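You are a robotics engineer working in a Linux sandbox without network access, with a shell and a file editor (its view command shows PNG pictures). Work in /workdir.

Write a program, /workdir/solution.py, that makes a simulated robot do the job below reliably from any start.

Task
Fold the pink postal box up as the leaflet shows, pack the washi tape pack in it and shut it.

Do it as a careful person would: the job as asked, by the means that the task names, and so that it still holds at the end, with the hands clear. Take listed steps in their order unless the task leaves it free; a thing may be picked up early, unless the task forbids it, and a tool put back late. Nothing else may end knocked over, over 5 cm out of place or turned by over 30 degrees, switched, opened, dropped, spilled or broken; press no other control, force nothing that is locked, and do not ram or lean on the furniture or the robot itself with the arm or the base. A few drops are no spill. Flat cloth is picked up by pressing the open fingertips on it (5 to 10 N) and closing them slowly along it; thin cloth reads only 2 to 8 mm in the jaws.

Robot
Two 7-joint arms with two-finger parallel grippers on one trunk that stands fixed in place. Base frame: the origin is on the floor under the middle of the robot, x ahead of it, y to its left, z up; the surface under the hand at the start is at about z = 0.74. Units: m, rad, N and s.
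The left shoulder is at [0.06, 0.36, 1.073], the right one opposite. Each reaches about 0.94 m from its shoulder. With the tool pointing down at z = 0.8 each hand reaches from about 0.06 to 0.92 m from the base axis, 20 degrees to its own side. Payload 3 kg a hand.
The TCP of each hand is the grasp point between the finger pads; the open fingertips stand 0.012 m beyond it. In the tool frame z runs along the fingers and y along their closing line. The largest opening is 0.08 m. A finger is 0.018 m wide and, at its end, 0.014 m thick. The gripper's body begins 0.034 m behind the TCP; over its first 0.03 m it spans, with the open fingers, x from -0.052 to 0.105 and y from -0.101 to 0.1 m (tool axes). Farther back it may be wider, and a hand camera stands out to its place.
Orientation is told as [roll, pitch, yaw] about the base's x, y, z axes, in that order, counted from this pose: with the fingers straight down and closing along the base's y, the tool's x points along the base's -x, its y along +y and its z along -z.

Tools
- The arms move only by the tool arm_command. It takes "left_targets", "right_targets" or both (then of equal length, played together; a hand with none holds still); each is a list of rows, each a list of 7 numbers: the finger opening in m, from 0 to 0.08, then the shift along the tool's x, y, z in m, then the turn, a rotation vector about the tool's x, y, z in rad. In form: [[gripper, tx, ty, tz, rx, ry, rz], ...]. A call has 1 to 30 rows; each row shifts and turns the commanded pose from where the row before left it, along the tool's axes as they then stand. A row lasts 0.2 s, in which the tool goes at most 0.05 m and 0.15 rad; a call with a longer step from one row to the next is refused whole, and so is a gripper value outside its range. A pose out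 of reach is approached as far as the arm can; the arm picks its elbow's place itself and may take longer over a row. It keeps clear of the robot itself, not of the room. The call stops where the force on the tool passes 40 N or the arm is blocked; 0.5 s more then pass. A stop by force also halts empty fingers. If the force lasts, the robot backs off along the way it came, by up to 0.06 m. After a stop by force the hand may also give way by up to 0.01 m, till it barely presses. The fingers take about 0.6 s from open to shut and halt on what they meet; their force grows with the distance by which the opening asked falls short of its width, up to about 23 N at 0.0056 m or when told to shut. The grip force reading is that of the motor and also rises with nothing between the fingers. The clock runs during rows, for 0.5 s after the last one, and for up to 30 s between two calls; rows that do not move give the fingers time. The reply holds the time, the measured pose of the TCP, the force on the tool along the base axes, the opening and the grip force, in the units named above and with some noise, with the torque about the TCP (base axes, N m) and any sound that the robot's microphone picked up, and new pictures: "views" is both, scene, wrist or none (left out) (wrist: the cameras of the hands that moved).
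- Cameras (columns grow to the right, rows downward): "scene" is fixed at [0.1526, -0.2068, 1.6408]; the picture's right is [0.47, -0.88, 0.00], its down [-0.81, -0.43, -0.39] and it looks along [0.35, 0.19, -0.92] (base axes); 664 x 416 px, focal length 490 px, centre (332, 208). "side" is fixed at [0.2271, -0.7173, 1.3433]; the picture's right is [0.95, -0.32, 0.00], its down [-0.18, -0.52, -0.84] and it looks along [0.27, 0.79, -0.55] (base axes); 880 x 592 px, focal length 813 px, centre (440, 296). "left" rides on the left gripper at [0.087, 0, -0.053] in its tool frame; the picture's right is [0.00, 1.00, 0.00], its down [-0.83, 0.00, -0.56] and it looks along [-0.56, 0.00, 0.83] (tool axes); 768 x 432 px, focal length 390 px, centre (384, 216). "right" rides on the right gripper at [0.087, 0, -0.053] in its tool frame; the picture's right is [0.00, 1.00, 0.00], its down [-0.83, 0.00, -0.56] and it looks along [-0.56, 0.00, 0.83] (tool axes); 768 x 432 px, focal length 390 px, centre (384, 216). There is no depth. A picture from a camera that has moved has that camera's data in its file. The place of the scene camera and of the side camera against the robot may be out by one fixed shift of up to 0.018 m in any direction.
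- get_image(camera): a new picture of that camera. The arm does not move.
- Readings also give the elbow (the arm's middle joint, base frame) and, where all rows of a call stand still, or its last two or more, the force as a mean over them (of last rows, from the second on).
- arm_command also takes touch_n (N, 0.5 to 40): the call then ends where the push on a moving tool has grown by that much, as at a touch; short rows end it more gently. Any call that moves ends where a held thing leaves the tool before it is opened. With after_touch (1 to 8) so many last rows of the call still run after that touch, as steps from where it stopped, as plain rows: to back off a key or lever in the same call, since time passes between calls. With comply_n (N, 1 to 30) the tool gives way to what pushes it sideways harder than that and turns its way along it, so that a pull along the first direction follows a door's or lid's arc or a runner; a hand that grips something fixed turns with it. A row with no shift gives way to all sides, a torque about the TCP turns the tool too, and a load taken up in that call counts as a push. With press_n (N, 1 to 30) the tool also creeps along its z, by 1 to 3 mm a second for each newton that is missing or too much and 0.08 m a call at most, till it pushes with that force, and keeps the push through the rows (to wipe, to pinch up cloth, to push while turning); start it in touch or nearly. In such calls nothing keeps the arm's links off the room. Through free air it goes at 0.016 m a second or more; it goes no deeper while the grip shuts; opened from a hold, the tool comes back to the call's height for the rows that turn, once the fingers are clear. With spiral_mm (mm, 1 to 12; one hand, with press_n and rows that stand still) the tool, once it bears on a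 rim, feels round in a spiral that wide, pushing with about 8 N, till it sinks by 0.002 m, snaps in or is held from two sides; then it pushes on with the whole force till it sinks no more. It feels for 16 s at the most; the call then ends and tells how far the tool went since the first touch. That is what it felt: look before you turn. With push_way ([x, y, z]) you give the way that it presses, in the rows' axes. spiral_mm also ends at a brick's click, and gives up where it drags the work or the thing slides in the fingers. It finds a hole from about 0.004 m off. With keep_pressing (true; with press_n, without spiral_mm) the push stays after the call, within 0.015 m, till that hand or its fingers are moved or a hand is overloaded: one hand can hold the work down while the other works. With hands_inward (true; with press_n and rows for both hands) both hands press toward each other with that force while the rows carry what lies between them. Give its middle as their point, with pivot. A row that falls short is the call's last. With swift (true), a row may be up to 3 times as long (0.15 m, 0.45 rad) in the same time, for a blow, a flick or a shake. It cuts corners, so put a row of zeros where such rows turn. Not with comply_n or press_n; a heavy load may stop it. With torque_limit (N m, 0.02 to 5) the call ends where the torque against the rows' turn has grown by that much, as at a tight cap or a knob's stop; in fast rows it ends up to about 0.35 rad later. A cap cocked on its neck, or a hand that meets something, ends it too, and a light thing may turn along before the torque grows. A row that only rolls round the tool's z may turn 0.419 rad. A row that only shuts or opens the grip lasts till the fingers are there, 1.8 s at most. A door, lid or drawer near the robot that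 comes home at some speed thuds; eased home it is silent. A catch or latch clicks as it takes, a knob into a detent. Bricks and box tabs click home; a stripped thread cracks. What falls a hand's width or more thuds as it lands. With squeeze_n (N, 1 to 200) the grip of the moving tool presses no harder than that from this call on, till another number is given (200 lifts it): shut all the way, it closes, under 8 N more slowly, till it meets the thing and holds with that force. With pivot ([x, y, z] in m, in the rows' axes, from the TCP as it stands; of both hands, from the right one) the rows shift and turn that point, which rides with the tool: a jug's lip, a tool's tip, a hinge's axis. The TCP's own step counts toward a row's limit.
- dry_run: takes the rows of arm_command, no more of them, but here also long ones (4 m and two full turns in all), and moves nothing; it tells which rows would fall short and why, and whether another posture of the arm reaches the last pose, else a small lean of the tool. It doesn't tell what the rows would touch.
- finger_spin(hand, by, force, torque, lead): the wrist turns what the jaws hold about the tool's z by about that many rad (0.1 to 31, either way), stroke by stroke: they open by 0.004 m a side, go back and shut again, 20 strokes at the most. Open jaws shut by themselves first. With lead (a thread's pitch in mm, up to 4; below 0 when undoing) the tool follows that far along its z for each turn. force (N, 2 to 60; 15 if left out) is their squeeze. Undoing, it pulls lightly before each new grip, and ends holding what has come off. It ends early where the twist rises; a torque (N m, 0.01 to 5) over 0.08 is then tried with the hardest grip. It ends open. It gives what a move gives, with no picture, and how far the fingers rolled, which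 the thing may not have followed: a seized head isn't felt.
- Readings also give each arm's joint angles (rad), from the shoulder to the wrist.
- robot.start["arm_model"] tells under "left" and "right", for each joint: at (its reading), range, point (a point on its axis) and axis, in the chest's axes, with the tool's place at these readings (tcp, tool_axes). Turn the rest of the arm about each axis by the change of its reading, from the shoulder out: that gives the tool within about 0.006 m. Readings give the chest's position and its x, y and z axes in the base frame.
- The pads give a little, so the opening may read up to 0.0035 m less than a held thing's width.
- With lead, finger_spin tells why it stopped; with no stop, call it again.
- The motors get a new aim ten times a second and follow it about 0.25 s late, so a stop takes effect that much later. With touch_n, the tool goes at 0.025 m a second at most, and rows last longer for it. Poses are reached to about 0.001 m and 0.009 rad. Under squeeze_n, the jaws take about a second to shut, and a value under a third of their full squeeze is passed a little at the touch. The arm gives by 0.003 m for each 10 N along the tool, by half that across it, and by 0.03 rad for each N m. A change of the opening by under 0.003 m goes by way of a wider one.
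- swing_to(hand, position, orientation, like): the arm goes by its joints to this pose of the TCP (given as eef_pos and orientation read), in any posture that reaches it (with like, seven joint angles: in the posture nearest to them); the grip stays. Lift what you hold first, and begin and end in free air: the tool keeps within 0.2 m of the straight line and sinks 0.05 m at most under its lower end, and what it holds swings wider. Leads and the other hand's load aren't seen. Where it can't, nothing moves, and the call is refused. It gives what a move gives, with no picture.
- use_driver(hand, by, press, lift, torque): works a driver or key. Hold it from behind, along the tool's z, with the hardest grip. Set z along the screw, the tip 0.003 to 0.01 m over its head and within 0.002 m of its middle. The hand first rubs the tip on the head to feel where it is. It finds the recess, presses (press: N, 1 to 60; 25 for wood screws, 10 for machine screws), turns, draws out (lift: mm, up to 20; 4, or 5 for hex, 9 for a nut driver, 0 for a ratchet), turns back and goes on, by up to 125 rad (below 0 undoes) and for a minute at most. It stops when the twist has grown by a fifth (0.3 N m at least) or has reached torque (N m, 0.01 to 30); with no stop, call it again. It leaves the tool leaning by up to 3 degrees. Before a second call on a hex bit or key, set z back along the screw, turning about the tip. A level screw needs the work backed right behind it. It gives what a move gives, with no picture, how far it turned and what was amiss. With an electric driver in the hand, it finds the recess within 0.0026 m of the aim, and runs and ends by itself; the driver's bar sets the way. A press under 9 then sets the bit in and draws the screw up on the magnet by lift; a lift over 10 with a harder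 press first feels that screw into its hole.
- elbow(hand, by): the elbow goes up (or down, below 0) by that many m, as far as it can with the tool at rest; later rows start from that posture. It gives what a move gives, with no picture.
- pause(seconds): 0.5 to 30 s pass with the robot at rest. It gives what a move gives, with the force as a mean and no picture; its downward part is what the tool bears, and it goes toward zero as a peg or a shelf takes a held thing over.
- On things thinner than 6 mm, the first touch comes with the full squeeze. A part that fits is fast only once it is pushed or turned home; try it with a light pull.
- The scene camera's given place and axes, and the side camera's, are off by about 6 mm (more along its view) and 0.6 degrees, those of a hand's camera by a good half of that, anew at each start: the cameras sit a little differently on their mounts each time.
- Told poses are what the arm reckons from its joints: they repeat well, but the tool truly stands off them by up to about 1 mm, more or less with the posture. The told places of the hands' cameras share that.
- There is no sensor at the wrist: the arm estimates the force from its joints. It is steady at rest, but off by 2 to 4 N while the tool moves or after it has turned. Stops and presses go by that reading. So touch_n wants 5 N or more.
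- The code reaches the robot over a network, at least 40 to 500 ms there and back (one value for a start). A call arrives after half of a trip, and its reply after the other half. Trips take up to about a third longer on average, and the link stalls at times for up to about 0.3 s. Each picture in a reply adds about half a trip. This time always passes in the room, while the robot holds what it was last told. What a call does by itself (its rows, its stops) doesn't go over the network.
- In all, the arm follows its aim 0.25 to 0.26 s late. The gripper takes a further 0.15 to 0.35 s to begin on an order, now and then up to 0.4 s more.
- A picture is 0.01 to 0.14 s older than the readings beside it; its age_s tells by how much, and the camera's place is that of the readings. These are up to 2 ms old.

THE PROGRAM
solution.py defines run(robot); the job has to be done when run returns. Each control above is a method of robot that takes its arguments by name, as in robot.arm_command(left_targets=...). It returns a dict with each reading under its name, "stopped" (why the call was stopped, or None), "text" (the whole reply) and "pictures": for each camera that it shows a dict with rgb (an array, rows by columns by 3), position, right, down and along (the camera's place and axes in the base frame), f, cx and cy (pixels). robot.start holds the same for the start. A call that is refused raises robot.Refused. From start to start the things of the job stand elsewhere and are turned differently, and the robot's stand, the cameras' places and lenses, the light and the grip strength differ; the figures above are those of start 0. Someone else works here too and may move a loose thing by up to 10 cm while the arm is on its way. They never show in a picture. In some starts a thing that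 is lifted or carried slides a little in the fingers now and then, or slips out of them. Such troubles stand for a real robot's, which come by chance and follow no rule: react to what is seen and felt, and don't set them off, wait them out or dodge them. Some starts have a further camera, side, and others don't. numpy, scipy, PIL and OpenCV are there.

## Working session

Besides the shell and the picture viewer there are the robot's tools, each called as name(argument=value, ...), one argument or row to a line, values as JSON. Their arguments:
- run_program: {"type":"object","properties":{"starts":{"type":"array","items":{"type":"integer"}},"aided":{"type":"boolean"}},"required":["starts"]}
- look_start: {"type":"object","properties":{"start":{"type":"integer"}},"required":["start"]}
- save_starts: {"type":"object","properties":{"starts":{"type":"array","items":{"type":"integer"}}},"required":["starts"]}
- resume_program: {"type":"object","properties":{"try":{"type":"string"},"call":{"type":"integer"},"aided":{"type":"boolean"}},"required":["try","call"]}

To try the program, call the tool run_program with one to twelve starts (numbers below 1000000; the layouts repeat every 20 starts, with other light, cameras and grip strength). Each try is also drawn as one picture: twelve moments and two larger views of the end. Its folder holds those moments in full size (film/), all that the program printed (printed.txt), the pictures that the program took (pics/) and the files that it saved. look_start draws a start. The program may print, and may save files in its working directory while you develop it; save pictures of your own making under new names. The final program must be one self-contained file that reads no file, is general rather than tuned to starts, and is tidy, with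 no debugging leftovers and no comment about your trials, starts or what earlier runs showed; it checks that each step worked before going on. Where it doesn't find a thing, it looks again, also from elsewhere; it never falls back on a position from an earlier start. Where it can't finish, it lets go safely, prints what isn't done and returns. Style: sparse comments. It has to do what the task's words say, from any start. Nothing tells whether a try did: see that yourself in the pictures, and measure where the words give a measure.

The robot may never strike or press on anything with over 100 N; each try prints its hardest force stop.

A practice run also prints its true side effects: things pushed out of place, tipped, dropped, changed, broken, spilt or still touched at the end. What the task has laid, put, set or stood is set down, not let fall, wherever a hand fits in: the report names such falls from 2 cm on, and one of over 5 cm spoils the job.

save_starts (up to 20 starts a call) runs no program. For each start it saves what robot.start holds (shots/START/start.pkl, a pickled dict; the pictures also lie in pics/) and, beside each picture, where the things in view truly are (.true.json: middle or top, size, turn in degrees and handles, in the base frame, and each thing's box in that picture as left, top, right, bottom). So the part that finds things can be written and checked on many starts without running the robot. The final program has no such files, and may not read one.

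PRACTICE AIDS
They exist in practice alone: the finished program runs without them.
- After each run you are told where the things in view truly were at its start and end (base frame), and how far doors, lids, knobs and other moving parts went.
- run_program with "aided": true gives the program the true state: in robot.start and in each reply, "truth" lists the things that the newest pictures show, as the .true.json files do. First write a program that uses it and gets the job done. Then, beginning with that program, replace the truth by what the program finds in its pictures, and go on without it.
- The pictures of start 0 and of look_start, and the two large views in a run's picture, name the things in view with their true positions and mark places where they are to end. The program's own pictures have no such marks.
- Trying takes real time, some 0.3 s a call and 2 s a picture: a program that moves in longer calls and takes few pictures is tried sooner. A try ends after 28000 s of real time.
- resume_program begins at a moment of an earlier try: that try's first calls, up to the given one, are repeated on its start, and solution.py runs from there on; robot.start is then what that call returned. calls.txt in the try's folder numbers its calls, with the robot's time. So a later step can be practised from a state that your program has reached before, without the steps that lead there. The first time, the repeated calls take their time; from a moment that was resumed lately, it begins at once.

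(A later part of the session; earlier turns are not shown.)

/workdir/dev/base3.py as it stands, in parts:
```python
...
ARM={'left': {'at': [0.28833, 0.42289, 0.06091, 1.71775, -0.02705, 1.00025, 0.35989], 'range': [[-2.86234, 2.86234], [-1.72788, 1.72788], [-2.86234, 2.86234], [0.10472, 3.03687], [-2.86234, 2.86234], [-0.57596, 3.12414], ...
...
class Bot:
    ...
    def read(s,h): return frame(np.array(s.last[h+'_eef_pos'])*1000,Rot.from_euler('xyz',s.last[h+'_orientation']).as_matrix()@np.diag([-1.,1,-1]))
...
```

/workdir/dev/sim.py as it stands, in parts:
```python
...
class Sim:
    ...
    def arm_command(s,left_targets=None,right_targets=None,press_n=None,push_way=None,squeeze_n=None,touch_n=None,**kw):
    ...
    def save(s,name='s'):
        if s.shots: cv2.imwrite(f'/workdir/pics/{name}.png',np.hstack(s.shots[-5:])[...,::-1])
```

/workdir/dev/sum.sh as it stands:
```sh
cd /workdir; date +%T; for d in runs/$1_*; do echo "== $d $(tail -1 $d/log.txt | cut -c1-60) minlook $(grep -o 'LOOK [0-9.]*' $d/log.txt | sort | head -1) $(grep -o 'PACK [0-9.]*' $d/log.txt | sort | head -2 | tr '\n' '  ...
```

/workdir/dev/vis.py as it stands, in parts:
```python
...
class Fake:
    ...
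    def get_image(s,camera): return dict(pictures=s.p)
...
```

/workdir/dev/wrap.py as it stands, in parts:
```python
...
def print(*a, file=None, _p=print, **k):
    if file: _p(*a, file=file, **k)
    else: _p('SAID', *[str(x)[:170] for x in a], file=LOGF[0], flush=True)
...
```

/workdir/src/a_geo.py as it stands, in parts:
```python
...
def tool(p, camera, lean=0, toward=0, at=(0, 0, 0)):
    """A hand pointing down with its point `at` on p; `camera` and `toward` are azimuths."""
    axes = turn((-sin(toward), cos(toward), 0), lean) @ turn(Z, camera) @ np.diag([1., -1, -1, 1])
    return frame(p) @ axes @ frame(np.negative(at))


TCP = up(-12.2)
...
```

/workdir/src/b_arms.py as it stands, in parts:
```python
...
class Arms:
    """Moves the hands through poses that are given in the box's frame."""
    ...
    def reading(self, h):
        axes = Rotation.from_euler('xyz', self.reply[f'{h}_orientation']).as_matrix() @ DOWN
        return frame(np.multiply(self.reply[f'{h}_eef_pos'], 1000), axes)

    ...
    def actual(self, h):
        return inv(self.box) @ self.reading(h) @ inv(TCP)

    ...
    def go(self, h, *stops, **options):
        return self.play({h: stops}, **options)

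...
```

```bash
cd /workdir && sh dev/sum.sh 088; for s in 102 110; do sed -n '/STEP locking the left/,$p' runs/088_start$s/log.txt | cut -c1-190 | head -40; done
```

```text
06:14:09
== runs/088_start102   218 LOOK 0.90 moved[-1.3 0.5 -0.1] back=83 lO=90 lT=90 lI= minlook LOOK 0.85 PACK 0.12 PACK 0.12  LOOK 0.90 moved[-1.3 0.5 -0.1] back=83 lO=90 lT=90 lI=90 ERR[-0.8 0.6 -0.3]
== runs/088_start110   262 LOOK 0.95 moved[-0.5 0.1 0.1] back=84 lO=90 lT=90 lI=9 minlook LOOK 0.91 PACK 0.12 PACK 0.12  LOOK 0.95 moved[-0.5 0.1 0.1] back=84 lO=90 lT=90 lI=90 ERR[-1.8 -0.2 0.4]
  79:112 slide+38 l[-154.2 -67.0 0.7] e[7.2 23.7 0.0] F[-1 0 0] g0.0 r[154.0 68.4 0.6] e[17.5 4.8 0.3] F[0 0 0
  101:148 feel+5 r[158.9 71.9 0.3] e[0.4 0.0 2.0] F[0 0 -1] g0.0 |[0 -1 1] 0/0 !!stopped in row 11 (right hand
SAID moving the pack aside: a fingertip has landed on something
SAID moving the pack aside: not done yet
SAID sliding the blank: stopped in row 2 (right hand): the force on the tool passed its limit at 40 N (the rea
STEP locking the left side wall 190 {'box': [414.1, -172.4, -90.1], 'edge': 225, 'end': 179, 'holder': 'right', 'locked': set()}
  192 LOOK 0.85 moved[0.0 -0.1 0.0] ERR[-0.6 0.1 -0.2]
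  197:428 find_pack+3 swing_to |[1 0 1] 0/0
  199 PACK 0.12
  199 PACK 0.12
  199 PACK 1.10
  200:434 fold_side+15 swing_to |[1 0 1] 0/0
  201:436 fold_side+17 l[-224 -15 63] e[1.6 0.2 -0.2] F[0 1 3] g0.0 r[59 -54 47] e[-0.2 -0.3 0.8] F[-1 -1 1] g2.0 |[1 -1 22] 0/10 rO=5 front=84
  202:438 fold_side+18 l[-190 -14 17] e[-0.5 0.5 0.3] F[-1 2 3] g0.0 |[2 0 22] 0/10
  203:440 fold_side+19 l[-176 -15 20] e[-0.6 0.5 0.5] F[-1 2 3] g0.0 r[54 -53 28] e[0.2 0.6 0.3] F[0 -2 1] g2.0 |[1 1 1] 0/0 lI=14 lT=17 lO=17 rO=1 front=90
  204:443 fold_side+20 l[-122 -15 59] e[-0.5 0.4 0.5] F[0 2 2] g0.0 |[0 1 1] 0/0 lI=6 lT=13 lO=69
  205:444 fold_side+21 l[-104 -14 77] e[-0.9 0.7 -0.2] F[0 2 2] g0.0 |[0 0 1] 0/0 lbe=88 lO=84 lfe=89
  206:446 fold_side+22 l[-66 -14 66] e[-0.4 0.7 -0.2] F[-2 1 3] g0.0 |[1 0 1] 0/0 lbe=93 lI=15 lT=50 lO=91
  207:448 fold_side+24 l[-89 -15 58] e[-0.4 0.0 0.2] F[0 1 5] g54.4 |[0 0 1] 0/0 lbe=88 lI=13 lT=62 lO=86
  208:452 fold_side+25 l[-80 -14 13] e[-0.3 0.8 0.5] F[0 1 4] g36.4 |[0 0 1] 0/0 lI=80 lT=69 lO=88
  209:455 fold_side+28 l[-89 -14 12] e[0.3 1.1 0.1] F[-2 2 2] g6.5 |[0 0 1] 0/0 lI=110 back=82 !!stopped in row 7 (left hand): the held thing left the tool; the commanded pose is now the mea
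  210:456 fold_side+28 l[-89 -14 12] e[0.0 0.7 0.1] F[-1 2 2] g6.5 |[0 0 1] 0/0
  211:457 fold_side+31 l[-89 -15 8] e[0.1 -0.2 1.2] F[-1 3 5] g6.5 |[0 0 1] 0/0
  212:463 fold_side+32 l[-87.9 -14.4 3.7] e[0.9 0.6 9.7] F[-4 -4 22] g7.5 |[1 0 1] 0/0 lI=91 lT=88 back=84 !!heard: click, click
  213:464 fold_side+33 l[-89 -15 8] e[-0.4 -0.3 -1.5] F[0 0 -2] g6.5 |[-1 0 3] 0/1
  214:466 fold_side+34 l[-89 -15 9] e[-0.2 -0.2 0.0] F[0 -1 0] g19.7 |[0 0 2] 0/1
  215:468 fold_side+35 l[-140 -15 159] e[-0.3 -0.4 -0.8] F[1 -1 0] g19.7 |[0 0 2] 0/1
  216:472 view+11 swing_to |[0 0 2] 0/1
  218 LOOK 0.90 moved[-1.3 0.5 -0.1] back=83 lO=90 lT=90 lI=90 ERR[-0.8 0.6 -0.3]
STEP locking the left side wall 235 {'box': [429.8, -167.7, -89.7], 'edge': 325, 'end': 181, 'holder': 'right', 'locked': set()}
  237 LOOK 0.99 moved[0.0 -0.1 0.0] ERR[-1.3 -0.3 0.3]
  242:408 find_pack+3 swing_to |[1 0 1] -0/0
  244 PACK 0.12
  244 PACK 0.12
  244 PACK 0.39
  245:414 fold_side+15 swing_to |[1 0 1] -0/0
  246:415 fold_side+17 l[-226 -15 63] e[0.1 0.2 0.0] F[2 -2 2] g0.0 r[61 -53 46] e[0.3 0.7 0.1] F[1 -1 0] g1.9 |[3 -1 22] -0/10 rO=5 front=84
  247:417 fold_side+18 l[-190 -15 17] e[-0.4 -0.3 -0.4] F[2 -1 3] g0.0 |[3 0 22] -0/10
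  248:419 fold_side+19 l[-176 -15 20] e[-0.7 -0.3 0.5] F[-2 -1 3] g0.0 r[56 -53 29] e[0.1 0.2 0.9] F[3 -2 0] g1.5 |[2 0 2] -0/1 lI=15 lT=18 lO=14 rO=1 front=90
  249:421 fold_side+20 l[-121 -16 59] e[-0.4 -1.0 0.8] F[0 0 3] g0.0 |[1 0 2] -0/1 lI=6 lT=20 lO=66 lfe=88
  250:422 fold_side+21 l[-104 -16 78] e[-0.6 -0.7 0.7] F[1 1 0] g0.0 |[1 -1 2] -0/1 lI=3 lT=15 lbe=87 lO=82
  251:424 fold_side+22 l[-67 -15 67] e[-0.7 -0.4 1.1] F[0 0 2] g0.0 |[1 0 2] -0/1 lI=12 lT=50 lbe=93 lO=91 lfe=90
  252:426 fold_side+24 l[-89 -15 59] e[-0.3 -0.5 0.7] F[3 1 4] g53.9 |[1 0 2] -0/1 lT=66 lbe=88 lO=82
  253:429 fold_side+25 l[-80 -15 13] e[0.0 -0.2 0.7] F[2 2 3] g36.0 |[1 0 1] -0/0 lI=81 lT=70 lO=88 back=83
  254:431 fold_side+28 l[-88 -15 13] e[0.5 -0.5 0.7] F[5 2 0] g6.5 |[0 0 2] -0/0 lI=108 lT=72 lbe=90
  255:432 fold_side+31 l[-88 -16 9] e[0.7 -0.6 2.3] F[6 3 4] g6.5 |[0 0 1] -0/0 lI=106 lT=74
  256:438 fold_side+32 l[-87.5 -14.4 3.6] e[1.3 0.6 9.6] F[-3 -5 22] g6.8 |[1 0 2] -0/0 lI=92 lT=88 !!heard: click, click
  257:438 fold_side+33 l[-89 -16 7] e[-0.6 -0.7 -1.9] F[2 -1 -2] g6.8 |[-1 -1 3] 1/1
  258:440 fold_side+34 l[-89 -15 7] e[-0.3 -0.5 -1.6] F[-1 0 -2] g19.5 |[1 0 2] -0/0
  259:442 fold_side+35 l[-140 -16 160] e[-0.2 -0.6 -0.2] F[0 -1 -1] g19.5 |[1 0 1] -0/0
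  260:446 view+11 swing_to |[1 0 1] -0/0
  262 LOOK 0.95 moved[-0.5 0.1 0.1] back=84 lO=90 lT=90 lI=90 ERR[-1.8 -0.2 0.4]
```

```bash
cd /workdir && sed -n 190,216p runs/087_start102/calls.txt | tr '\n' ';'; echo; python - <<'E'
L=[l.split() for l in open('/workdir/runs/087_start110/calls.txt')]
print(' '.join(f"{l[0]}:{l[1]}{l[3][0]}" for l in L[200:300]))
E
ls dev; cat dev/ed.py
```

```text
190 415.0 s get_image;191 416.0 s get_image;192 416.7 s get_image;193 417.6 s get_image;194 418.2 s get_image;195 419.1 s get_image;196 419.8 s get_image;197 425.4 s swing_to;198 425.9 s get_image;199 426.6 s get_image;200 432.1 s swing_to;201 433.6 s arm_command;202 436.0 s arm_command;203 438.5 s arm_command;204 440.8 s arm_command;205 442.3 s arm_command;206 444.4 s arm_command;207 446.5 s arm_command;208 450.4 s arm_command;209 452.0 s arm_command;210 453.7 s arm_command;211 455.4 s arm_command;212 456.9 s arm_command;213 459.0 s arm_command;214 465.4 s swing_to;215 469.8 s swing_to;216 470.1 s get_image;
201:346.7g 202:346.9g 203:351.7s 204:352.9a 205:356.4a 206:360.0p 207:362.4a 208:365.3s 209:365.4g 210:365.6g 211:366.1g 212:366.3g 213:366.5g 214:366.7g 215:367.2g 216:367.4g 217:372.3s 218:372.4g 219:372.6g 220:377.5s 221:378.7a 222:380.7a 223:382.9a 224:384.9a 225:386.2a 226:388.0a 227:389.8a 228:393.0a 229:394.2a 230:395.6a 231:397.1a 232:398.3a 233:399.9a 234:405.5s 235:409.4s 236:409.5g 237:409.6g 238:409.8g 239:413.8s 240:413.9g 241:414.0g 242:414.2g 243:416.4a 244:417.6a 245:417.8g 246:417.9g 247:418.2g 248:418.4g 249:418.9g 250:419.1g 251:424.0s 252:424.1g 253:424.2g 254:429.3s 255:431.0a 256:433.0a 257:435.2a 258:437.2a 259:438.5a 260:440.3a 261:442.1a 262:445.5a 263:447.5a 264:448.3a 265:454.2a 266:455.0a 267:460.8a 268:461.6a 269:467.4a 270:468.2a 271:474.0a 272:475.4a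 273:481.2a 274:482.6a 275:488.4a 276:489.7a 277:490.7a 278:492.5a 279:496.4s 280:496.4g 281:496.6g 282:498.5g 283:498.7g 284:499.0g 285:499.1g 286:499.6g 287:499.8g 288:504.7s 289:504.8g 290:505.0g 291:510.1s 292:511.4a 293:513.4a 294:515.6a 295:517.6a 296:518.8a 297:520.6a 298:522.4a 299:525.6a 300:527.7a
arms.py
base0.py
base1.py
base2.py
base3.py
boxed.txt
brief.sh
build.py
clear.py
e12.py
e13.py
e14.py
e15.py
e16.py
e17.py
e18.py
e19.py
e20.py
e23.py
e24.py
e28.py
e30.py
e32.py
e34.py
e35.py
e38.py
e39.py
e40.py
e41.py
e42.py
e43.py
e51.py
e52.py
e53.py
e56.py
ed.py
final_v1.py
geo.py
last.sh
lk.py
mk.sh
mont.py
pk.py
rect.py
s3.py
s3_old.py
sides.py
sim.py
steps.py
sum.sh
t1.py
t2.py
up.txt
v1.py
vis.py
wrap.py
x1.py
x2.py
x3.py
x4.py
class Ed:
    def __init__(s,p): s.p='/workdir/src/'+p; s.s=open(s.p).read()
    def __call__(s,a,b):
        assert s.s.count(a)==1,(a,s.s.count(a)); s.s=s.s.replace(a,b); open(s.p,'w').write(s.s)
J,E,A,G=[Ed(p) for p in ('d_job.py','c_eyes.py','b_arms.py','a_geo.py')]
```

```bash
cd /workdir && cat > dev/peek.py <<'E'
def run(robot):
    f=open('log.txt','w')
    print(robot.start['text'],file=f)
    T={}
    for c in ('scene','left','right','side'):
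        try:
            r=robot.get_image(camera=c)
            for t in r.get('truth') or []: T[t['name']]=t
        except Exception as e: pass
    for k,t in T.items(): print(k[-18:],t.get('centre'),t.get('yaw'),t.get('tilt'),t.get('now'),file=f)
E
cp dev/peek.py solution.py
```

```text
(no output)
```

resume_program(
  try="087_start102",
  call=208,
  aided=true,
)

```text
start 102: the program ran to its end; ended at 454 s after 4 calls; force stops 1, the hardest at 40 N; side effects: post box front is still touched; post box left inner is still touched; picture: runs/089_start102/film.png
truly, at the start (base frame, m): pink postal box middle [0.377, -0.158, 0.741], turned -78.0 degrees; washi tape pack middle [0.524, 0.111, 0.75], turned 158.0 degrees; pink postal box inside top [0.381, -0.158, 0.742], turned -78.0 degrees; pink postal box left lid wing middle [0.51, -0.028, 0.741], turned to 0.0 degrees (shut 90.0, open 0.0); pink postal box left back ear middle [0.429, -0.034, 0.741], turned to 0.0 degrees (shut 90.0, open 0.0); pink postal box left inner wall middle [0.343, 0.005, 0.741], turned to 0.0 degrees (shut 90.0, open 0.0); pink postal box left wall top middle [0.348, -0.02, 0.741], turned to 0.0 degrees (shut 90.0, open 0.0); pink postal box right lid wing middle [0.551, -0.224, 0.741], turned to 0.0 degrees (shut 90.0, open 0.0); pink postal box right back ear middle [0.475, -0.252, 0.741], turned to 0.0 degrees (shut 90.0, open 0.0); pink postal box left outer wall middle [0.354, -0.046, 0.741], turned to 0.0 degrees (shut 90.0, open 0.0); letter peg middle [0.48, -0.5, 0.767], turned -90.0 degrees; pink postal box right inner wall middle [0.412, -0.322, 0.741], turned to 0.0 degrees (shut 90.0, open 0.0); pink postal box right wall top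 middle [0.406, -0.297, 0.741], turned to 0.0 degrees (shut 90.0, open 0.0); pink postal box lid middle [0.528, -0.127, 0.741], turned to -0.0 degrees (shut 90.0, open 0.0); pink postal box right outer wall middle [0.401, -0.271, 0.741], turned to 0.0 degrees (shut 90.0, open 0.0); pink postal box back wall middle [0.453, -0.142, 0.741], turned to -0.0 degrees (shut 90.0, open 0.0)
truly, at the end (base frame, m): pink postal box middle [0.414, -0.172, 0.741], turned -90.0 degrees; washi tape pack middle [0.565, 0.127, 0.75], turned -180.0 degrees; pink postal box left inner wall middle [0.414, -0.097, 0.771], turned to 76.3 degrees (shut 90.0, open 0.0); pink postal box left outer wall middle [0.414, -0.08, 0.765], turned to 88.2 degrees (shut 90.0, open 0.0); pink postal box left front ear middle [0.383, -0.083, 0.764], turned to 89.4 degrees (shut 90.0, open 0.0); pink postal box left wall top middle [0.414, -0.082, 0.79], turned to 72.5 degrees (shut 90.0, open 0.0); pink postal box right front ear middle [0.384, -0.261, 0.764], turned to 86.5 degrees (shut 90.0, open 0.0); pink postal box left back ear middle [0.448, -0.083, 0.767], turned to 89.1 degrees (shut 90.0, open 0.0); pink postal box front wall middle [0.361, -0.172, 0.765], turned to 90.0 degrees (shut 90.0, open 0.0); pink postal box right outer wall middle [0.414, -0.287, 0.742], turned to 1.0 degrees (shut 90.0, open 0.0); pink postal box right back ear middle [0.448, -0.262, 0.767], turned to 85.4 degrees (shut 90.0, open 0.0); pink postal box right wall top middle [0.414, -0.313, 0.743], turned to 1.2 degrees (shut 90.0, open 0.0); pink postal box back wall middle [0.471, -0.171, 0.765], turned to 81.8 degrees (shut 90.0, open 0.0); pink postal box right inner wall middle [0.414, -0.339, 0.744], turned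 to 1.2 degrees (shut 90.0, open 0.0); pink postal box left lid wing middle [0.526, -0.071, 0.807], turned to 0.0 degrees (shut 90.0, open 0.0); pink postal box lid middle [0.524, -0.171, 0.806], turned to -62.0 degrees (shut 90.0, open 0.0)
truly, parts that move: pink postal box left lid wing turns from 90 (shut) to 0 (open) degrees: 0 at the start, 0 to 0.1 on the way, 0 at the end; pink postal box left back ear turns from 90 (shut) to 0 (open) degrees: 0 at the start, -32.1 to 149.3 on the way, 89.1 at the end; pink postal box left inner wall turns from 90 (shut) to 0 (open) degrees: 0 at the start, -0.1 to 76.6 on the way, 76.3 at the end; pink postal box left wall top turns from 90 (shut) to 0 (open) degrees: 0 at the start, 0 to 72.6 on the way, 72.5 at the end; pink postal box right lid wing turns from 90 (shut) to 0 (open) degrees: 0 at the start, -1.8 to 1.6 on the way, -0.2 at the end; pink postal box right back ear turns from 90 (shut) to 0 (open) degrees: 0 at the start, -32.2 to 149.4 on the way, 85.4 at the end; pink postal box left outer wall turns from 90 (shut) to 0 (open) degrees: 0 at the start, -0.2 to 90.5 on the way, 88.2 at the end; pink postal box right inner wall turns from 90 (shut) to 0 (open) degrees: 0 at the start, 0 to 1.2 on the way, 1.2 at the end
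```

```bash
cd /workdir && d=$(ls -d runs/089*); echo $d; cat $d/log.txt | cut -c1-200; ls $d/pics | tail -8
```

```text
runs/089_start102
t: 451.1
left_eef_pos: [0.4003, -0.0914, 0.7646]
left_orientation: [-0.002, -0.004, 0.002]
left_force: [1.9, -0.7, 3.9]
left_torque: [-0.11, -0.08, 0.45]
left_grip_width: 0.0364
left_finger_force: 0.1
left_joint angles: [1.052, 0.599, -0.113, 2.128, 0.154, 0.419, 0.82]
left_elbow: [0.19, 0.1511, 1.288]
right_eef_pos: [0.3609, -0.2307, 0.7797]
right_orientation: [0.002, -0.387, 1.571]
right_force: [-3.5, -1.3, 0.7]
right_torque: [-0.04, -0.36, -0.28]
right_grip_width: 0.002
right_finger_force: 21.5
right_joint angles: [-0.852, 0.49, 1.117, 2.904, 0.684, -0.093, -2.059]
right_elbow: [0.235, -0.447, 1.335]
left joints allow a turn about the tool's z of: [5.236, -1.222]
chest position: [-0.0001, -0.0001, 1.073]
chest axes: [[1.0, 0.0, 0.0], [0.0, 1.0, 0.0], [0.0, 0.0, 1.0]]
stops so far: 1, the hardest at 40 N
pink postal box [0.414, -0.172, 0.741] -90.0 0 None
washi tape pack [0.565, 0.127, 0.75] -180.0 0 None
 postal box inside None -90.0 None None
ox left inner wall [0.414, -0.097, 0.771] None None 76.3
ox left outer wall [0.414, -0.08, 0.765] None None 88.2
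box left front ear [0.383, -0.083, 0.764] None None 89.4
 box left wall top [0.414, -0.082, 0.79] None None 72.5
ox right front ear [0.384, -0.261, 0.764] None None 86.5
 box left back ear [0.448, -0.083, 0.767] None None 89.1
tal box front wall [0.361, -0.172, 0.765] None None 90.0
x right outer wall [0.414, -0.287, 0.742] None None 1.0
box right back ear [0.448, -0.262, 0.767] None None 85.4
box right wall top [0.414, -0.313, 0.743] None None 1.2
stal box back wall [0.471, -0.171, 0.765] None None 81.8
x right inner wall [0.414, -0.339, 0.744] None None 1.2
 box left lid wing [0.526, -0.071, 0.807] None None 0.0
ink postal box lid [0.524, -0.171, 0.806] None None -62.0
248_scene.json
248_scene.png
249_left.json
249_left.png
250_right.json
250_right.png
251_side.json
251_side.png
```

```bash
cd /workdir && python - <<'E'
from PIL import Image
d='runs/089_start102/pics/'
a=Image.open(d+'251_side.png').convert('RGB'); b=Image.open(d+'249_left.png').convert('RGB').resize((526,296)); c=Image.open(d+'250_right.png').convert('RGB').resize((526,296))
m=Image.new('RGB',(880+526,592)); m.paste(a,(0,0)); m.paste(b,(880,0)); m.paste(c,(880,296)); m.save('pics/m1.png')
E
sed -n 1,200p dev/sim.py | cut -c1-220 | head -90
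```

```text
"""Rough offline stand-in for the robot: floating hands, elasto-plastic card, kinematic arms."""
import mujoco, sys
sys.path.insert(0,'/workdir/dev')
from geo import *
from scipy.spatial import ConvexHull
def cube(x,y,z): return [(a,b,c) for a in x for b in y for c in z]
def cyl(r,z0,z1): return [(r*cos(a),r*sin(a),z) for a in range(0,360,30) for z in (z0,z1)]
HAND={'body':cube((-22,22),(-100,100),(-46,))+cube((-31,31),(-102,102),(-60,-105)),
      'blk':cube((-52,-25),(-22,22),(-58,-95)),'cam':cube((70,105),(-18,18),(-48,-80)),
      'strut':cube((80,92),(-7,7),(-70,))+cube((25,40),(-7,7),(-118,)),'l7':cyl(46,-105,-200)}
FING=cube((-8.6,8.6),(0,13),(0,))+cube((-10.5,10.5),(0,26.4),(-42,-52))
def seg(a,b,c,d):
    t=np.linspace(0,1,12)[:,None]; return np.linalg.norm((a+(b-a)*t)[:,None]-(c+(d-c)*t)[None],axis=2).min()
class Arm:
    def __init__(s,m):
        s.q0=np.array(m['at']); s.q=s.q0.copy(); s.lim=np.array(m['range']); o=np.array([0,0,1072.8])
        s.pt=np.array(m['point'])*1000+o; s.ax=np.array(m['axis']); s.ax/=np.linalg.norm(s.ax,axis=1)[:,None]
        s.T0=frame(np.array(m['tcp'])*1000+o,Rot.from_matrix(np.array(m['tool_axes']).T).as_matrix())
    def fk(s,q):
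        Rs=Rot.from_rotvec(s.ax*(q-s.q0)[:,None]).as_matrix(); T=np.eye(4); P=[]; A=[]
        for i in range(7):
            P.append(put(T,s.pt[i])); A.append(T[:3,:3]@s.ax[i]); T=T@frame(s.pt[i]-Rs[i]@s.pt[i],Rs[i])
        return T@s.T0,np.array(P),np.array(A)
    def ik(s,goal):
        for it in range(25):
            T,P,A=s.fk(s.q); e=np.r_[(goal[:3,3]-T[:3,3])/1000,Rot.from_matrix(goal[:3,:3]@T[:3,:3].T).as_rotvec()*.3]
            if np.abs(e).max()<2e-4: break
            J=np.r_[np.cross(A,T[:3,3]-P).T/1000,A.T*.3]
            dq=J.T@np.linalg.solve(J@J.T+1e-4*np.eye(6),e)
            blocked=((s.q+dq<s.lim[:,0])|(s.q+dq>s.lim[:,1]))
            if blocked.any() and it%2: J[:,blocked]=0; dq=J.T@np.linalg.solve(J@J.T+1e-4*np.eye(6),e)
            s.q=np.clip(s.q+np.clip(dq,-.2,.2),*s.lim.T)
        return np.linalg.norm(e)*1000
    def caps(s):
        T,P,A=s.fk(s.q); z=T[:3,2]
        return [(P[0]-Z*330,P[0],75),(P[0],P[2],65),(P[2],P[3],65),(P[3],P[4],60),(P[4],P[6]-107*z,55),(P[6]-150*z,P[6]-20*z,48),(P[4]-np.sign(P[0,1])*A[5]*75,P[4]-np.sign(P[0,1])*A[5]*65+(P[3]-P[4])*.35,50)]
class Refused(Exception): pass
class Sim:
    Refused=Refused
    def __init__(s,box=(360,-100,-90),ang={},pack=(578,98,55,10),start=16,k=100,mu=.5,hands=None,latched=(),leaf=660,fmu=.9,xf=275,yl=175):
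        st=pickle.load(open(f'/workdir/shots/{start}/start.pkl','rb'))
        s.arm={h:Arm(st['arm_model'][h]) for h in (L,R)}; s.meshes={}; s.model=st['arm_model']
        def geom(name,pts,extra=''):
            s.meshes[name]=np.array(pts,float); return f'<geom name="{name}" type="mesh" mesh="{name}" {extra}/>'
        f=lambda v:' '.join(f'{x:.6g}' for x in np.ravel(v))
        s.len={}
        def body(n):
            par,at,ax,pts=PANELS[n]; pts=np.array(pts)
            area=abs(np.sum(pts[:,0]*np.roll(pts[:,1],1)-pts[:,1]*np.roll(pts[:,0],1)))/2
            o=f'<body name="{n}">'
            if par is None: o+='<freejoint/>'
            else:
                l=np.ptp(pts[:,0 if ax[0] else 1])/177; s.len[n]=l
                o+=f'<joint name="{n}" pos="{f(np.array(at)/1000)}" axis="{f(ax)}" stiffness="{k/13*l*.0573}" frictionloss="{k*l*.00007}" damping="{l*.004}" armature="2e-5" solimpfriction=".999 .999 .001" solreffriction=
            o+=geom(n,[(a,b,z) for a,b in pts for z in (.1,1.9)],f'mass="{max(area*5.3e-7,.0005)}" contype="1" conaffinity="15"')
            return o+''.join(body(c) for c in PANELS if PANELS[c][0]==n)+'</body>'
        w=body('base')+'<body name="pack"><freejoint/>'+geom('pack',cube((-62,62),(-22,22),(-10,10)),'mass=".04" contype="1" conaffinity="15"')+'</body>'
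        eq=act=''
        for h,ct in ((L,2),(R,4)):
            c=f'contype="{ct}" conaffinity="{15-ct}"'
            w+=f'<body name="{h}" gravcomp="1"><freejoint/><inertial pos="0 0 0" mass="4" diaginertia=".05 .05 .05"/>'+''.join(geom(h[0].upper()+n,p,c) for n,p in HAND.items())
            for sg,n in ((1,'p'),(-1,'m')):
                w+=f'<body name="{h}{n}" gravcomp="1"><joint name="{h}{n}" type="slide" axis="0 {sg} 0" range="0 .04" damping="300" armature="1"/>'+geom(h[0].upper()+'f'+n,np.array(FING)*(1,sg,1),c+' mass=".02" friction=
                act+=f'<position joint="{h}{n}" kp="8200" forcerange="-23 23"/>'
            w+='</body>'; eq+=f'<joint joint1="{h}p" joint2="{h}m" solref=".004 1" solimp=".99 .99 .001"/>'
        for q in 'lr': eq+=''.join(f'<joint name="{q}{n}" joint1="{q}{n}" polycoef="1.5708 0 0 0 0" solref=".01 1" solimp=".999 .999 .001" active="false"/>' for n in ('O','T','I','fe','be'))
        eq+='<joint name="lockF" joint1="F" polycoef="1.5708 0 0 0 0" solref=".01 1" solimp=".999 .999 .001" active="%s"/>'%str(len(latched)==2).lower()
        s.xf=xf; s.yl=yl; c='contype="8" conaffinity="7"'
        fixed=f'<geom name="table" type="box" size=".31 .6 .02" pos="{xf/1000+.31} {yl/1000-.6} .72" {c}/>'+geom('PLATE',cube((-100,150),(-500,500),(700,740)),c)+geom('PEGS',cube((xf+120,xf+280),(yl-703,yl-647),(740,760)
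        xml=f'''<mujoco><option timestep=".001" cone="elliptic" impratio="10" integrator="implicitfast"><flag multiccd="enable"/></option>
<default><geom friction="{mu}" solref=".004 1" solimp=".99 .999 .0005"/></default>
<asset>{''.join(f'<mesh name="{n}" vertex="{f(p/1000)}"/>' for n,p in s.meshes.items())}</asset>
<worldbody>{fixed}{w}</worldbody><equality>{eq}</equality><actuator>{act}</actuator></mujoco>'''
        s.m=m=mujoco.MjModel.from_xml_string(xml); s.d=d=mujoco.MjData(m)
        s.names=list(s.len); s.adr=np.array([m.joint(n).qposadr[0] for n in s.names])
        s.jid=[m.joint(n).id for n in s.names]; s.My=k*np.array([s.len[n] for n in s.names]); s.peak=np.array([13+abs(np.ravel(ang.get(n,0))[-1])/.6 for n in s.names])
        s.place('base',shift(box[0],box[1],740)@turn(Z,box[2])); s.place('pack',shift(pack[0],pack[1],740+pack[3])@turn(Z,pack[2]))
        for n,a in ang.items():
            a=a if isinstance(a,tuple) else (a,a*.95); i=m.joint(n).qposadr[0]; d.qpos[i]=np.radians(a[0]); m.qpos_spring[i]=np.radians(a[1])
        for q,sg in (('l',-1),('r',1)):
            i=m.equality(q+'O').id; d.eq_active[i:i+5]=q in latched
        s.aim={}; s.g={}; s.keep={}; s.sq={L:23,R:23}; s.leaf=leaf
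        for h in (L,R):
            a=s.arm[h]; T=a.T0
            if hands and h in hands:
                D=inv(T)@hands[h]@shift(z=-TIP); r=Rot.from_matrix(D[:3,:3]).as_rotvec()
                for t in np.linspace(0,1,20): a.ik(T@frame(D[:3,3]*t,Rot.from_rotvec(r*t).as_matrix()))
                T=T@D
            s.aim[h]=T; s.g[h]=.08; s.place(h,T@shift(z=TIP)); d.joint(h+'p').qpos=d.joint(h+'m').qpos=.04
        s.bid={h:m.body(h).id for h in (L,R)}; s.dof={h:m.body(h).dofadr[0] for h in (L,R)}
```

View /workdir/pics/m1.png

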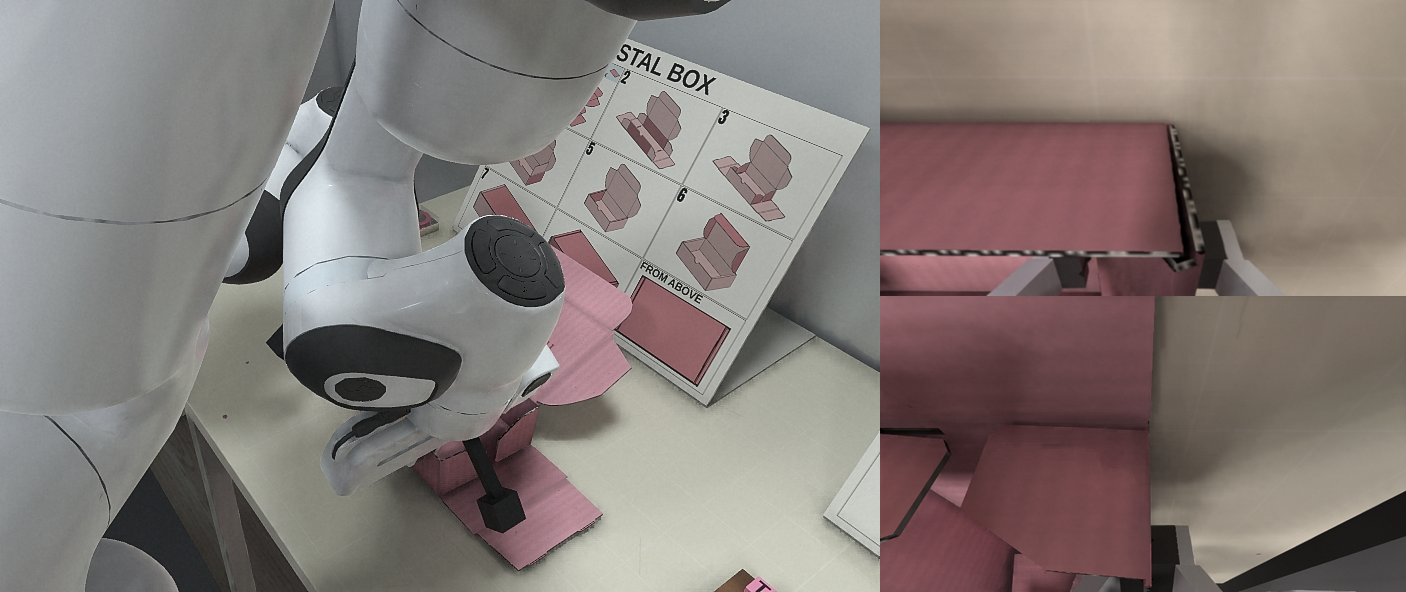

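```bash
cd /workdir && cat > solution.py <<'E'
import numpy as np
def run(robot):
    f=open('log.txt','w')
    def mv(d,n=1):
        r=robot.arm_command(left_targets=[[.036,*(np.array(d)/1000/n),0,0,0]]*n+[[.036,0,0,0,0,0,0]]*2)
        print(d,np.round(np.array(r['left_eef_pos'])*1000,1),r['left_force'],r['left_torque'],np.round(np.array(r['right_eef_pos'])*1000,1),r['right_force'],(r['stopped'] or '')[:80],file=f,flush=True)
        return r
    mv((0,0,0))
    for k in range(3):
        mv((0,0,-7),2); mv((0,0,7),2)
    for i in range(3): mv((0,0,1))
    mv((0,0,-3))
    for i in range(9):
        r=mv((0,-1,0))
        if r['stopped'] or np.linalg.norm(r['left_force'])>15: break
E
```

```text
(no output)
```

resume_program(
  try="087_start102",
  call=208,
)

```text
start 102: the program ran to its end; ended at 483 s after 20 calls; force stops 0; side effects: post box front is still touched; post box left side is still touched; post box left inner is still touched; picture: runs/090_start102/film.png
truly, at the start (base frame, m): pink postal box middle [0.377, -0.158, 0.741], turned -78.0 degrees; washi tape pack middle [0.524, 0.111, 0.75], turned 158.0 degrees; pink postal box inside top [0.381, -0.158, 0.742], turned -78.0 degrees; pink postal box left lid wing middle [0.51, -0.028, 0.741], turned to 0.0 degrees (shut 90.0, open 0.0); pink postal box left back ear middle [0.429, -0.034, 0.741], turned to 0.0 degrees (shut 90.0, open 0.0); pink postal box left inner wall middle [0.343, 0.005, 0.741], turned to 0.0 degrees (shut 90.0, open 0.0); pink postal box left wall top middle [0.348, -0.02, 0.741], turned to 0.0 degrees (shut 90.0, open 0.0); pink postal box right lid wing middle [0.551, -0.224, 0.741], turned to 0.0 degrees (shut 90.0, open 0.0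); pink postal box right back ear middle [0.475, -0.252, 0.741], turned to 0.0 degrees (shut 90.0, open 0.0); pink postal box left outer wall middle [0.354, -0.046, 0.741], turned to 0.0 degrees (shut 90.0, open 0.0); letter peg middle [0.48, -0.5, 0.767], turned -90.0 degrees; pink postal box right inner wall middle [0.412, -0.322, 0.741], turned to 0.0 degrees (shut 90.0, open 0.0); pink postal box right wall top middle [0.406, -0.297, 0.741], turned to 0.0 degrees (shut 90.0, open 0.0); pink postal box lid middle [0.528, -0.127, 0.741], turned to -0.0 degrees (shut 90.0, open 0.0); pink postal box right outer wall middle [0.401, -0.271, 0.741], turned to 0.0 degrees (shut 90.0, open 0.0); pink postal box back wall middle [0.453, -0.142, 0.741], turned to -0.0 degrees (shut 90.0, open 0.0)
truly, at the end (base frame, m): pink postal box middle [0.414, -0.173, 0.741], turned -90.0 degrees; washi tape pack middle [0.565, 0.127, 0.75], turned -180.0 degrees; pink postal box inside top [0.418, -0.173, 0.742], turned -90.0 degrees; pink postal box left inner wall middle [0.414, -0.101, 0.773], turned to 74.8 degrees (shut 90.0, open 0.0); pink postal box left outer wall middle [0.414, -0.082, 0.765], turned to 90.5 degrees (shut 90.0, open 0.0); pink postal box left front ear middle [0.384, -0.084, 0.764], turned to 90.0 degrees (shut 90.0, open 0.0); pink postal box left wall top middle [0.414, -0.084, 0.79], turned to 65.5 degrees (shut 90.0, open 0.0); pink postal box right front ear middle [0.384, -0.262, 0.764], turned to 86.5 degrees (shut 90.0, open 0.0); pink postal box front wall middle [0.361, -0.172, 0.765], turned to 90.1 degrees (shut 90.0, open 0.0); pink postal box right outer wall middle [0.414, -0.288, 0.742], turned to 0.9 degrees (shut 90.0, open 0.0);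 pink postal box right back ear middle [0.448, -0.263, 0.767], turned to 85.3 degrees (shut 90.0, open 0.0); pink postal box back wall middle [0.471, -0.172, 0.765], turned to 82.0 degrees (shut 90.0, open 0.0); pink postal box right wall top middle [0.414, -0.314, 0.743], turned to 1.2 degrees (shut 90.0, open 0.0); pink postal box right inner wall middle [0.414, -0.34, 0.744], turned to 1.2 degrees (shut 90.0, open 0.0); pink postal box left lid wing middle [0.526, -0.072, 0.807], turned to 0.0 degrees (shut 90.0, open 0.0); pink postal box lid middle [0.524, -0.172, 0.807], turned to -62.0 degrees (shut 90.0, open 0.0)
truly, parts that move: pink postal box left lid wing turns from 90 (shut) to 0 (open) degrees: 0 at the start, 0 to 0 on the way, 0 at the end; pink postal box left back ear turns from 90 (shut) to 0 (open) degrees: 0 at the start, 0 to 91.9 on the way, 91.9 at the end; pink postal box left inner wall turns from 90 (shut) to 0 (open) degrees: 0 at the start, 0 to 77.8 on the way, 74.8 at the end; pink postal box left wall top turns from 90 (shut) to 0 (open) degrees: 0 at the start, 0 to 72.6 on the way, 65.5 at the end; pink postal box right lid wing turns from 90 (shut) to 0 (open) degrees: 0 at the start, 0 to 0 on the way, 0 at the end; pink postal box right back ear turns from 90 (shut) to 0 (open) degrees: 0 at the start, 0 to 85.4 on the way, 85.3 at the end; pink postal box left outer wall turns from 90 (shut) to 0 (open) degrees: 0 at the start, 0 to 90.5 on the way, 90.5 at the end; pink postal box right inner wall turns from 90 (shut) to 0 (open) degrees: 0 at the start, 0 to 1.2 on the way, 1.2 at the end
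```

```bash
cd /workdir && cat runs/090*/log.txt
```

```text
(0, 0, 0) [400.3 -91.6 764.9] [1.8, -0.9, 3.8] [-0.13, -0.11, 0.42] [ 360.9 -230.6  779.7] [-3.3, -1.3, 0.5] 
(0, 0, -7) [400.6 -91.8 771.7] [2.3, 0.3, 3.3] [-0.42, -0.05, 0.34] [ 360.9 -230.6  779.6] [-2.9, -1.3, 0.8] 
(0, 0, 7) [400.2 -91.5 764.8] [2.5, -0.8, 4.4] [-0.29, 0.04, 0.68] [ 360.9 -230.6  779.7] [-3.3, -1.7, 0.4] 
(0, 0, -7) [400.3 -92.1 772.1] [2.5, -0.1, 3.0] [-0.45, 0.12, 0.45] [ 360.9 -230.6  779.7] [-3.2, -1.7, 0.9] 
(0, 0, 7) [400.3 -92.1 764.3] [1.4, -0.4, 2.9] [-0.33, -0.04, 0.67] [ 360.9 -230.6  779.7] [-3.4, -1.4, 1.3] 
(0, 0, -7) [399.7 -91.2 771.9] [1.5, -0.8, 3.8] [-0.24, 0.04, 0.37] [ 360.8 -230.6  779.6] [-3.8, -1.1, 1.0] 
(0, 0, 7) [399.9 -91.5 764.6] [1.9, -0.5, 3.4] [-0.29, 0.16, 0.56] [ 360.8 -230.6  779.7] [-3.9, -1.2, 1.3] 
(0, 0, 1) [400.1 -91.6 764. ] [1.7, 0.0, 4.0] [-0.29, 0.21, 0.55] [ 360.8 -230.7  779.6] [-3.7, -1.5, 0.3] 
(0, 0, 1) [400.1 -91.8 762.8] [1.8, -0.2, 3.7] [-0.34, 0.23, 0.56] [ 360.9 -230.6  779.7] [-3.9, -1.0, 0.5] 
(0, 0, 1) [399.9 -91.9 761.8] [1.7, -0.6, 3.2] [-0.33, 0.23, 0.58] [ 360.9 -230.6  779.7] [-3.9, -1.0, 1.1] 
(0, 0, -3) [399.9 -91.8 764.4] [1.3, -0.9, 2.7] [-0.22, 0.19, 0.45] [ 360.9 -230.6  779.7] [-3.8, -1.3, 1.1] 
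(0, -1, 0) [399.9 -91.8 764.4] [1.3, -1.0, 2.7] [-0.21, 0.21, 0.46] [ 360.9 -230.6  779.7] [-3.8, -1.2, 0.8] 
(0, -1, 0) [400.3 -93.4 764.4] [1.5, -1.0, 3.0] [-0.24, 0.17, 0.51] [ 360.9 -230.6  779.7] [-3.7, -1.6, 0.5] 
(0, -1, 0) [400.  -94.3 764.7] [2.5, -0.8, 2.9] [-0.25, 0.29, 0.48] [ 360.9 -230.6  779.7] [-3.7, -1.8, 0.8] 
(0, -1, 0) [400.5 -95.6 764.8] [2.4, -0.6, 3.0] [-0.33, 0.25, 0.42] [ 360.9 -230.6  779.7] [-2.8, -1.8, 0.9] 
(0, -1, 0) [400.  -96.6 764.9] [2.9, -0.7, 3.1] [-0.26, 0.29, 0.43] [ 360.8 -230.6  779.7] [-2.6, -1.4, 1.0] 
(0, -1, 0) [399.9 -97.1 764.9] [2.9, 0.7, 3.2] [-0.22, 0.26, 0.47] [ 360.8 -230.9  779.7] [-3.4, -2.2, 1.2] 
(0, -1, 0) [400.3 -98.2 764.7] [2.0, 1.3, 3.5] [-0.32, 0.2, 0.46] [ 360.9 -231.   779.8] [-3.1, -2.2, 1.6] 
(0, -1, 0) [400.  -98.7 764.7] [2.6, 2.1, 3.4] [-0.28, 0.16, 0.44] [ 360.8 -231.1  779.8] [-3.9, -3.3, 1.8] 
(0, -1, 0) [400.1 -99.4 764.8] [2.2, 3.2, 3.6] [-0.28, 0.11, 0.47] [ 360.7 -231.8  780.1] [-4.1, -4.3, 2.7] 
```

```bash
cd /workdir && cat src/a_geo.py src/b_arms.py > solution.py && python - <<'E' >> solution.py
import re
print(re.search(r'ARM=.*\n',open('dev/base3.py').read())[0])
print('''
def run(robot):
    f=open('log.txt','w')
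    robot.start=dict(robot.start,arm_model=ARM)
    a=Arms(robot); s=-1; h=L
    def finger(u, z, lean, gap=0, depth=13):
        return tool((s * u, -15, z), -90, lean, 90 - 90 * s, (0, s * (gap / 2 + depth), 0)), gap
    a.box=a.reading(L)@inv(TCP)@inv(finger(62,64,13,54,0)[0])
    def show():
        r=a.reply; print(r['t'],np.round(a.actual(L)[:3,3],1),r['left_force'],r['left_torque'],r['left_joint angles'],r['right_force'],(r['stopped'] or '')[:80],file=f,flush=True)
    show()
    way=[finger(62, z, lean, gap, 0) for z, lean, gap in ((58, 13, 54), (53, 13, 54), (51, 13, 48), (49, 13, 42), (48, 12, 36), (47, 12, 36), (36, 9, 36),(19, 0, 36), (12, 0, 36))]
    for k in range(8):
        try: a.go(h,*(way if k==0 else way[6:]),step=6)
        except Trouble as e: pass
        show()
        a.go(h,way[7],way[6],way[5],step=6)
''')
E
```

```text
(no output)
```

resume_program(
  try="087_start102",
  call=207,
)

```text
start 102: the program ran to its end; ended at 486 s after 16 calls; force stops 1, the hardest at 40 N; side effects: post box front is still touched; post box left side is still touched; post box left inner is still touched; picture: runs/091_start102/film.png
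truly, at the start (base frame, m): pink postal box middle [0.377, -0.158, 0.741], turned -78.0 degrees; washi tape pack middle [0.524, 0.111, 0.75], turned 158.0 degrees; pink postal box inside top [0.381, -0.158, 0.742], turned -78.0 degrees; pink postal box left lid wing middle [0.51, -0.028, 0.741], turned to 0.0 degrees (shut 90.0, open 0.0); pink postal box left back ear middle [0.429, -0.034, 0.741], turned to 0.0 degrees (shut 90.0, open 0.0); pink postal box left inner wall middle [0.343, 0.005, 0.741], turned to 0.0 degrees (shut 90.0, open 0.0); pink postal box left wall top middle [0.348, -0.02, 0.741], turned to 0.0 degrees (shut 90.0, open 0.0); pink postal box right lid wing middle [0.551, -0.224, 0.741], turned to 0.0 degrees (shut 90.0, open 0.0); pink postal box right back ear middle [0.475, -0.252, 0.741], turned to 0.0 degrees (shut 90.0, open 0.0); pink postal box left outer wall middle [0.354, -0.046, 0.741], turned to 0.0 degrees (shut 90.0, open 0.0); letter peg middle [0.48, -0.5, 0.767], turned -90.0 degrees; pink postal box right inner wall middle [0.412, -0.322, 0.741], turned to 0.0 degrees (shut 90.0, open 0.0); pink postal box right wall top middle [0.406, -0.297, 0.741], turned to 0.0 degrees (shut 90.0, open 0.0); pink postal box lid middle [0.528, -0.127, 0.741], turned to -0.0 degrees (shut 90.0, open 0.0); pink postal box right outer wall middle [0.401, -0.271, 0.741], turned to 0.0 degrees (shut 90.0, open 0.0); pink postal box back wall middle [0.453, -0.142, 0.741], turned to -0.0 degrees (shut 90.0, open 0.0)
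truly, at the end (base frame, m): pink postal box middle [0.414, -0.172, 0.741], turned -90.0 degrees; washi tape pack middle [0.565, 0.127, 0.75], turned -180.0 degrees; pink postal box inside top [0.418, -0.172, 0.742], turned -90.0 degrees; pink postal box left inner wall middle [0.414, -0.1, 0.788], turned to 55.6 degrees (shut 90.0, open 0.0); pink postal box left wall top middle [0.414, -0.075, 0.791], turned to 52.7 degrees (shut 90.0, open 0.0); pink postal box left outer wall middle [0.414, -0.077, 0.765], turned to 81.2 degrees (shut 90.0, open 0.0); pink postal box left front ear middle [0.383, -0.083, 0.764], turned to 89.0 degrees (shut 90.0, open 0.0); pink postal box right front ear middle [0.383, -0.261, 0.764], turned to 86.5 degrees (shut 90.0, open 0.0); pink postal box left back ear middle [0.447, -0.082, 0.766], turned to 88.0 degrees (shut 90.0, open 0.0); pink postal box front wall middle [0.36, -0.172, 0.765], turned to 89.8 degrees (shut 90.0, open 0.0); pink postal box right outer wall middle [0.414, -0.287, 0.742], turned to 0.8 degrees (shut 90.0, open 0.0); pink postal box right back ear middle [0.447, -0.262, 0.766], turned to 85.3 degrees (shut 90.0, open 0.0); pink postal box right wall top middle [0.414, -0.313, 0.742], turned to 1.2 degrees (shut 90.0, open 0.0); pink postal box back wall middle [0.47, -0.172, 0.765], turned to 83.5 degrees (shut 90.0, open 0.0); pink postal box left lid wing middle [0.524, -0.072, 0.808], turned to 0.0 degrees (shut 90.0, open 0.0); pink postal box right inner wall middle [0.414, -0.339, 0.743], turned to 1.2 degrees (shut 90.0, open 0.0)
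truly, parts that move: pink postal box left lid wing turns from 90 (shut) to 0 (open) degrees: 0 at the start, 0 to 0.1 on the way, 0 at the end; pink postal box left back ear turns from 90 (shut) to 0 (open) degrees: 0 at the start, -32.1 to 149.3 on the way, 88 at the end; pink postal box left inner wall turns from 90 (shut) to 0 (open) degrees: 0 at the start, -0.1 to 78.1 on the way, 55.6 at the end; pink postal box left wall top turns from 90 (shut) to 0 (open) degrees: 0 at the start, 0 to 73.8 on the way, 52.7 at the end; pink postal box right lid wing turns from 90 (shut) to 0 (open) degrees: 0 at the start, -1.8 to 1.6 on the way, -0.2 at the end; pink postal box right back ear turns from 90 (shut) to 0 (open) degrees: 0 at the start, -32.2 to 149.4 on the way, 85.3 at the end; pink postal box left outer wall turns from 90 (shut) to 0 (open) degrees: 0 at the start, -0.2 to 90.5 on the way, 81.2 at the end; pink postal box right inner wall turns from 90 (shut) to 0 (open) degrees: 0 at the start, 0 to 1.2 on the way, 1.2 at the end
```

```bash
cd /workdir && cat runs/091*/log.txt; tail -3 runs/091*/printed.txt
```

```text
447.4 [-88.3 -15.   57.9] [1.4, -0.5, 4.2] [-0.46, -0.18, 0.75] [0.757, 0.454, 0.162, 2.295, 0.319, 0.227, 0.59] [-2.4, -1.3, 1.0] 
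451.1 [-80.8 -15.   11.8] [1.7, -0.5, 4.5] [-0.15, -0.11, 0.48] [1.051, 0.599, -0.112, 2.126, 0.154, 0.424, 0.822] [-3.6, -1.9, 0.1] 
455.8 [-80.7 -15.6  12.1] [1.9, -1.3, 4.8] [-0.23, 0.09, 0.75] [1.051, 0.597, -0.112, 2.129, 0.15, 0.421, 0.822] [-3.5, -1.6, -0.4] 
460.5 [-80.4 -15.5  12.1] [1.9, -1.5, 4.6] [-0.3, 0.04, 0.52] [1.049, 0.597, -0.11, 2.128, 0.148, 0.421, 0.822] [-3.0, -1.1, -0.1] 
465.1 [-80.9 -14.9  12.5] [1.2, -0.1, 3.6] [-0.36, -0.15, 0.72] [1.047, 0.597, -0.11, 2.126, 0.145, 0.426, 0.826] [-3.3, -0.6, 0.1] 
469.8 [-80.6 -14.9  12.3] [1.5, -1.2, 3.7] [-0.25, 0.16, 0.68] [1.044, 0.597, -0.105, 2.128, 0.147, 0.422, 0.824] [-2.2, -1.2, 1.1] 
474.4 [-80.6 -15.   12.5] [1.6, -1.9, 4.2] [-0.28, 0.02, 0.6] [1.07, 0.599, -0.129, 2.128, 0.178, 0.421, 0.801] [-2.1, -1.3, 1.5] 
479.2 [-80.5 -15.4  12.5] [1.8, -0.3, 3.5] [-0.29, -0.07, 0.6] [1.065, 0.597, -0.124, 2.126, 0.178, 0.426, 0.801] [-1.4, 0.8, 1.1] 
483.8 [-80.8 -15.1  12.5] [2.1, -0.4, 3.4] [-0.32, -0.13, 0.67] [1.07, 0.597, -0.127, 2.129, 0.171, 0.421, 0.808] [-4.0, 0.3, 2.2] 
```

```bash
cd /workdir && cat dev/x4.py; ls runs/088_start110/*.pkl runs/088_start102/*.pkl | tr '\n' ' '; cat dev/t2.py | cut -c1-200; cat src/c_stub.py | cut -c1-160
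```

```text
FLAG = {'fail': 1}
_play = Dev.play
def play(s, ways, **k):
    if sys._getframe(1).f_code.co_name == 'pleat' and not k and FLAG['fail']:
        FLAG['fail'] = 0
        _play(s, {h: w[:3] for h, w in ways.items()})
        raise Trouble('test')
    return _play(s, ways, **k)
Dev.play = play
runs/088_start102/looks.pkl runs/088_start102/state0.pkl runs/088_start102/state115.pkl runs/088_start102/state135.pkl runs/088_start102/state145.pkl runs/088_start102/state173.pkl runs/088_start102/state18.pkl runs/088_start102/state190.pkl runs/088_start102/state36.pkl runs/088_start102/state90.pkl runs/088_start110/looks.pkl runs/088_start110/state0.pkl runs/088_start110/state136.pkl runs/088_start110/state160.pkl runs/088_start110/state18.pkl runs/088_start110/state180.pkl runs/088_start110/state190.pkl runs/088_start110/state218.pkl runs/088_start110/state235.pkl runs/088_start110/state60.pkl import os,sys,time; sys.path[:0]=['/workdir','/workdir/dev']
from sim import *
import solution
LAY={0:(399,-103,-75,577,136,153,275,225),1:(486,-123,-97,450,88,9,325,125),3:(494,-13,102,733,68,-172,325,125),5:(348,-98,-78,541,52,-25,225,125),7:(362,55,-87,508,138,-86,225,225),8:(379,-90,-134,53
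n=int(sys.argv[1]); a=LAY[n]; os.makedirs(f'/tmp/w{n}',exist_ok=True); os.chdir(f'/tmp/w{n}')
s=Sim(box=a[:3],pack=(*a[3:6],12),xf=a[6],yl=a[7],start=n,k=140,fmu=.7)
t=time.time(); solution.run(s); s.save(); print(time.time()-t)
class Eyes(Eyes):
    def snap(self, *hands):
        for c in ('scene', *hands): self.robot.get_image(camera=c)

    def look(self, *hands, **aims):
        self.snap(*hands)
        b = self.T['pink postal box']
        self.box = lying(b['centre'][0] * 1000, b['centre'][1] * 1000, b['yaw'])
        self.angles.update(self.true)

    def find_pack(self):
        self.snap(L)
        b = self.T['washi tape pack']
        self.pack = lying(b['centre'][0] * 1000, b['centre'][1] * 1000, b['yaw'])

    def survey(self):
        for h in SIDE:
            self.park(h)
        self.look()
        self.find_pack()
        for azimuth in (50, 140):
            for h in SIDE:
                self.around(h, -azimuth * SIDE[h], 60 * Y, 190, 235)
        x, y = np.array(self.T['letter rack']['centre'][:2]) * 1000
        self.edge, self.end = x - 200, y + 680


def spot_pack(pictures, pose, reach): return pose
```

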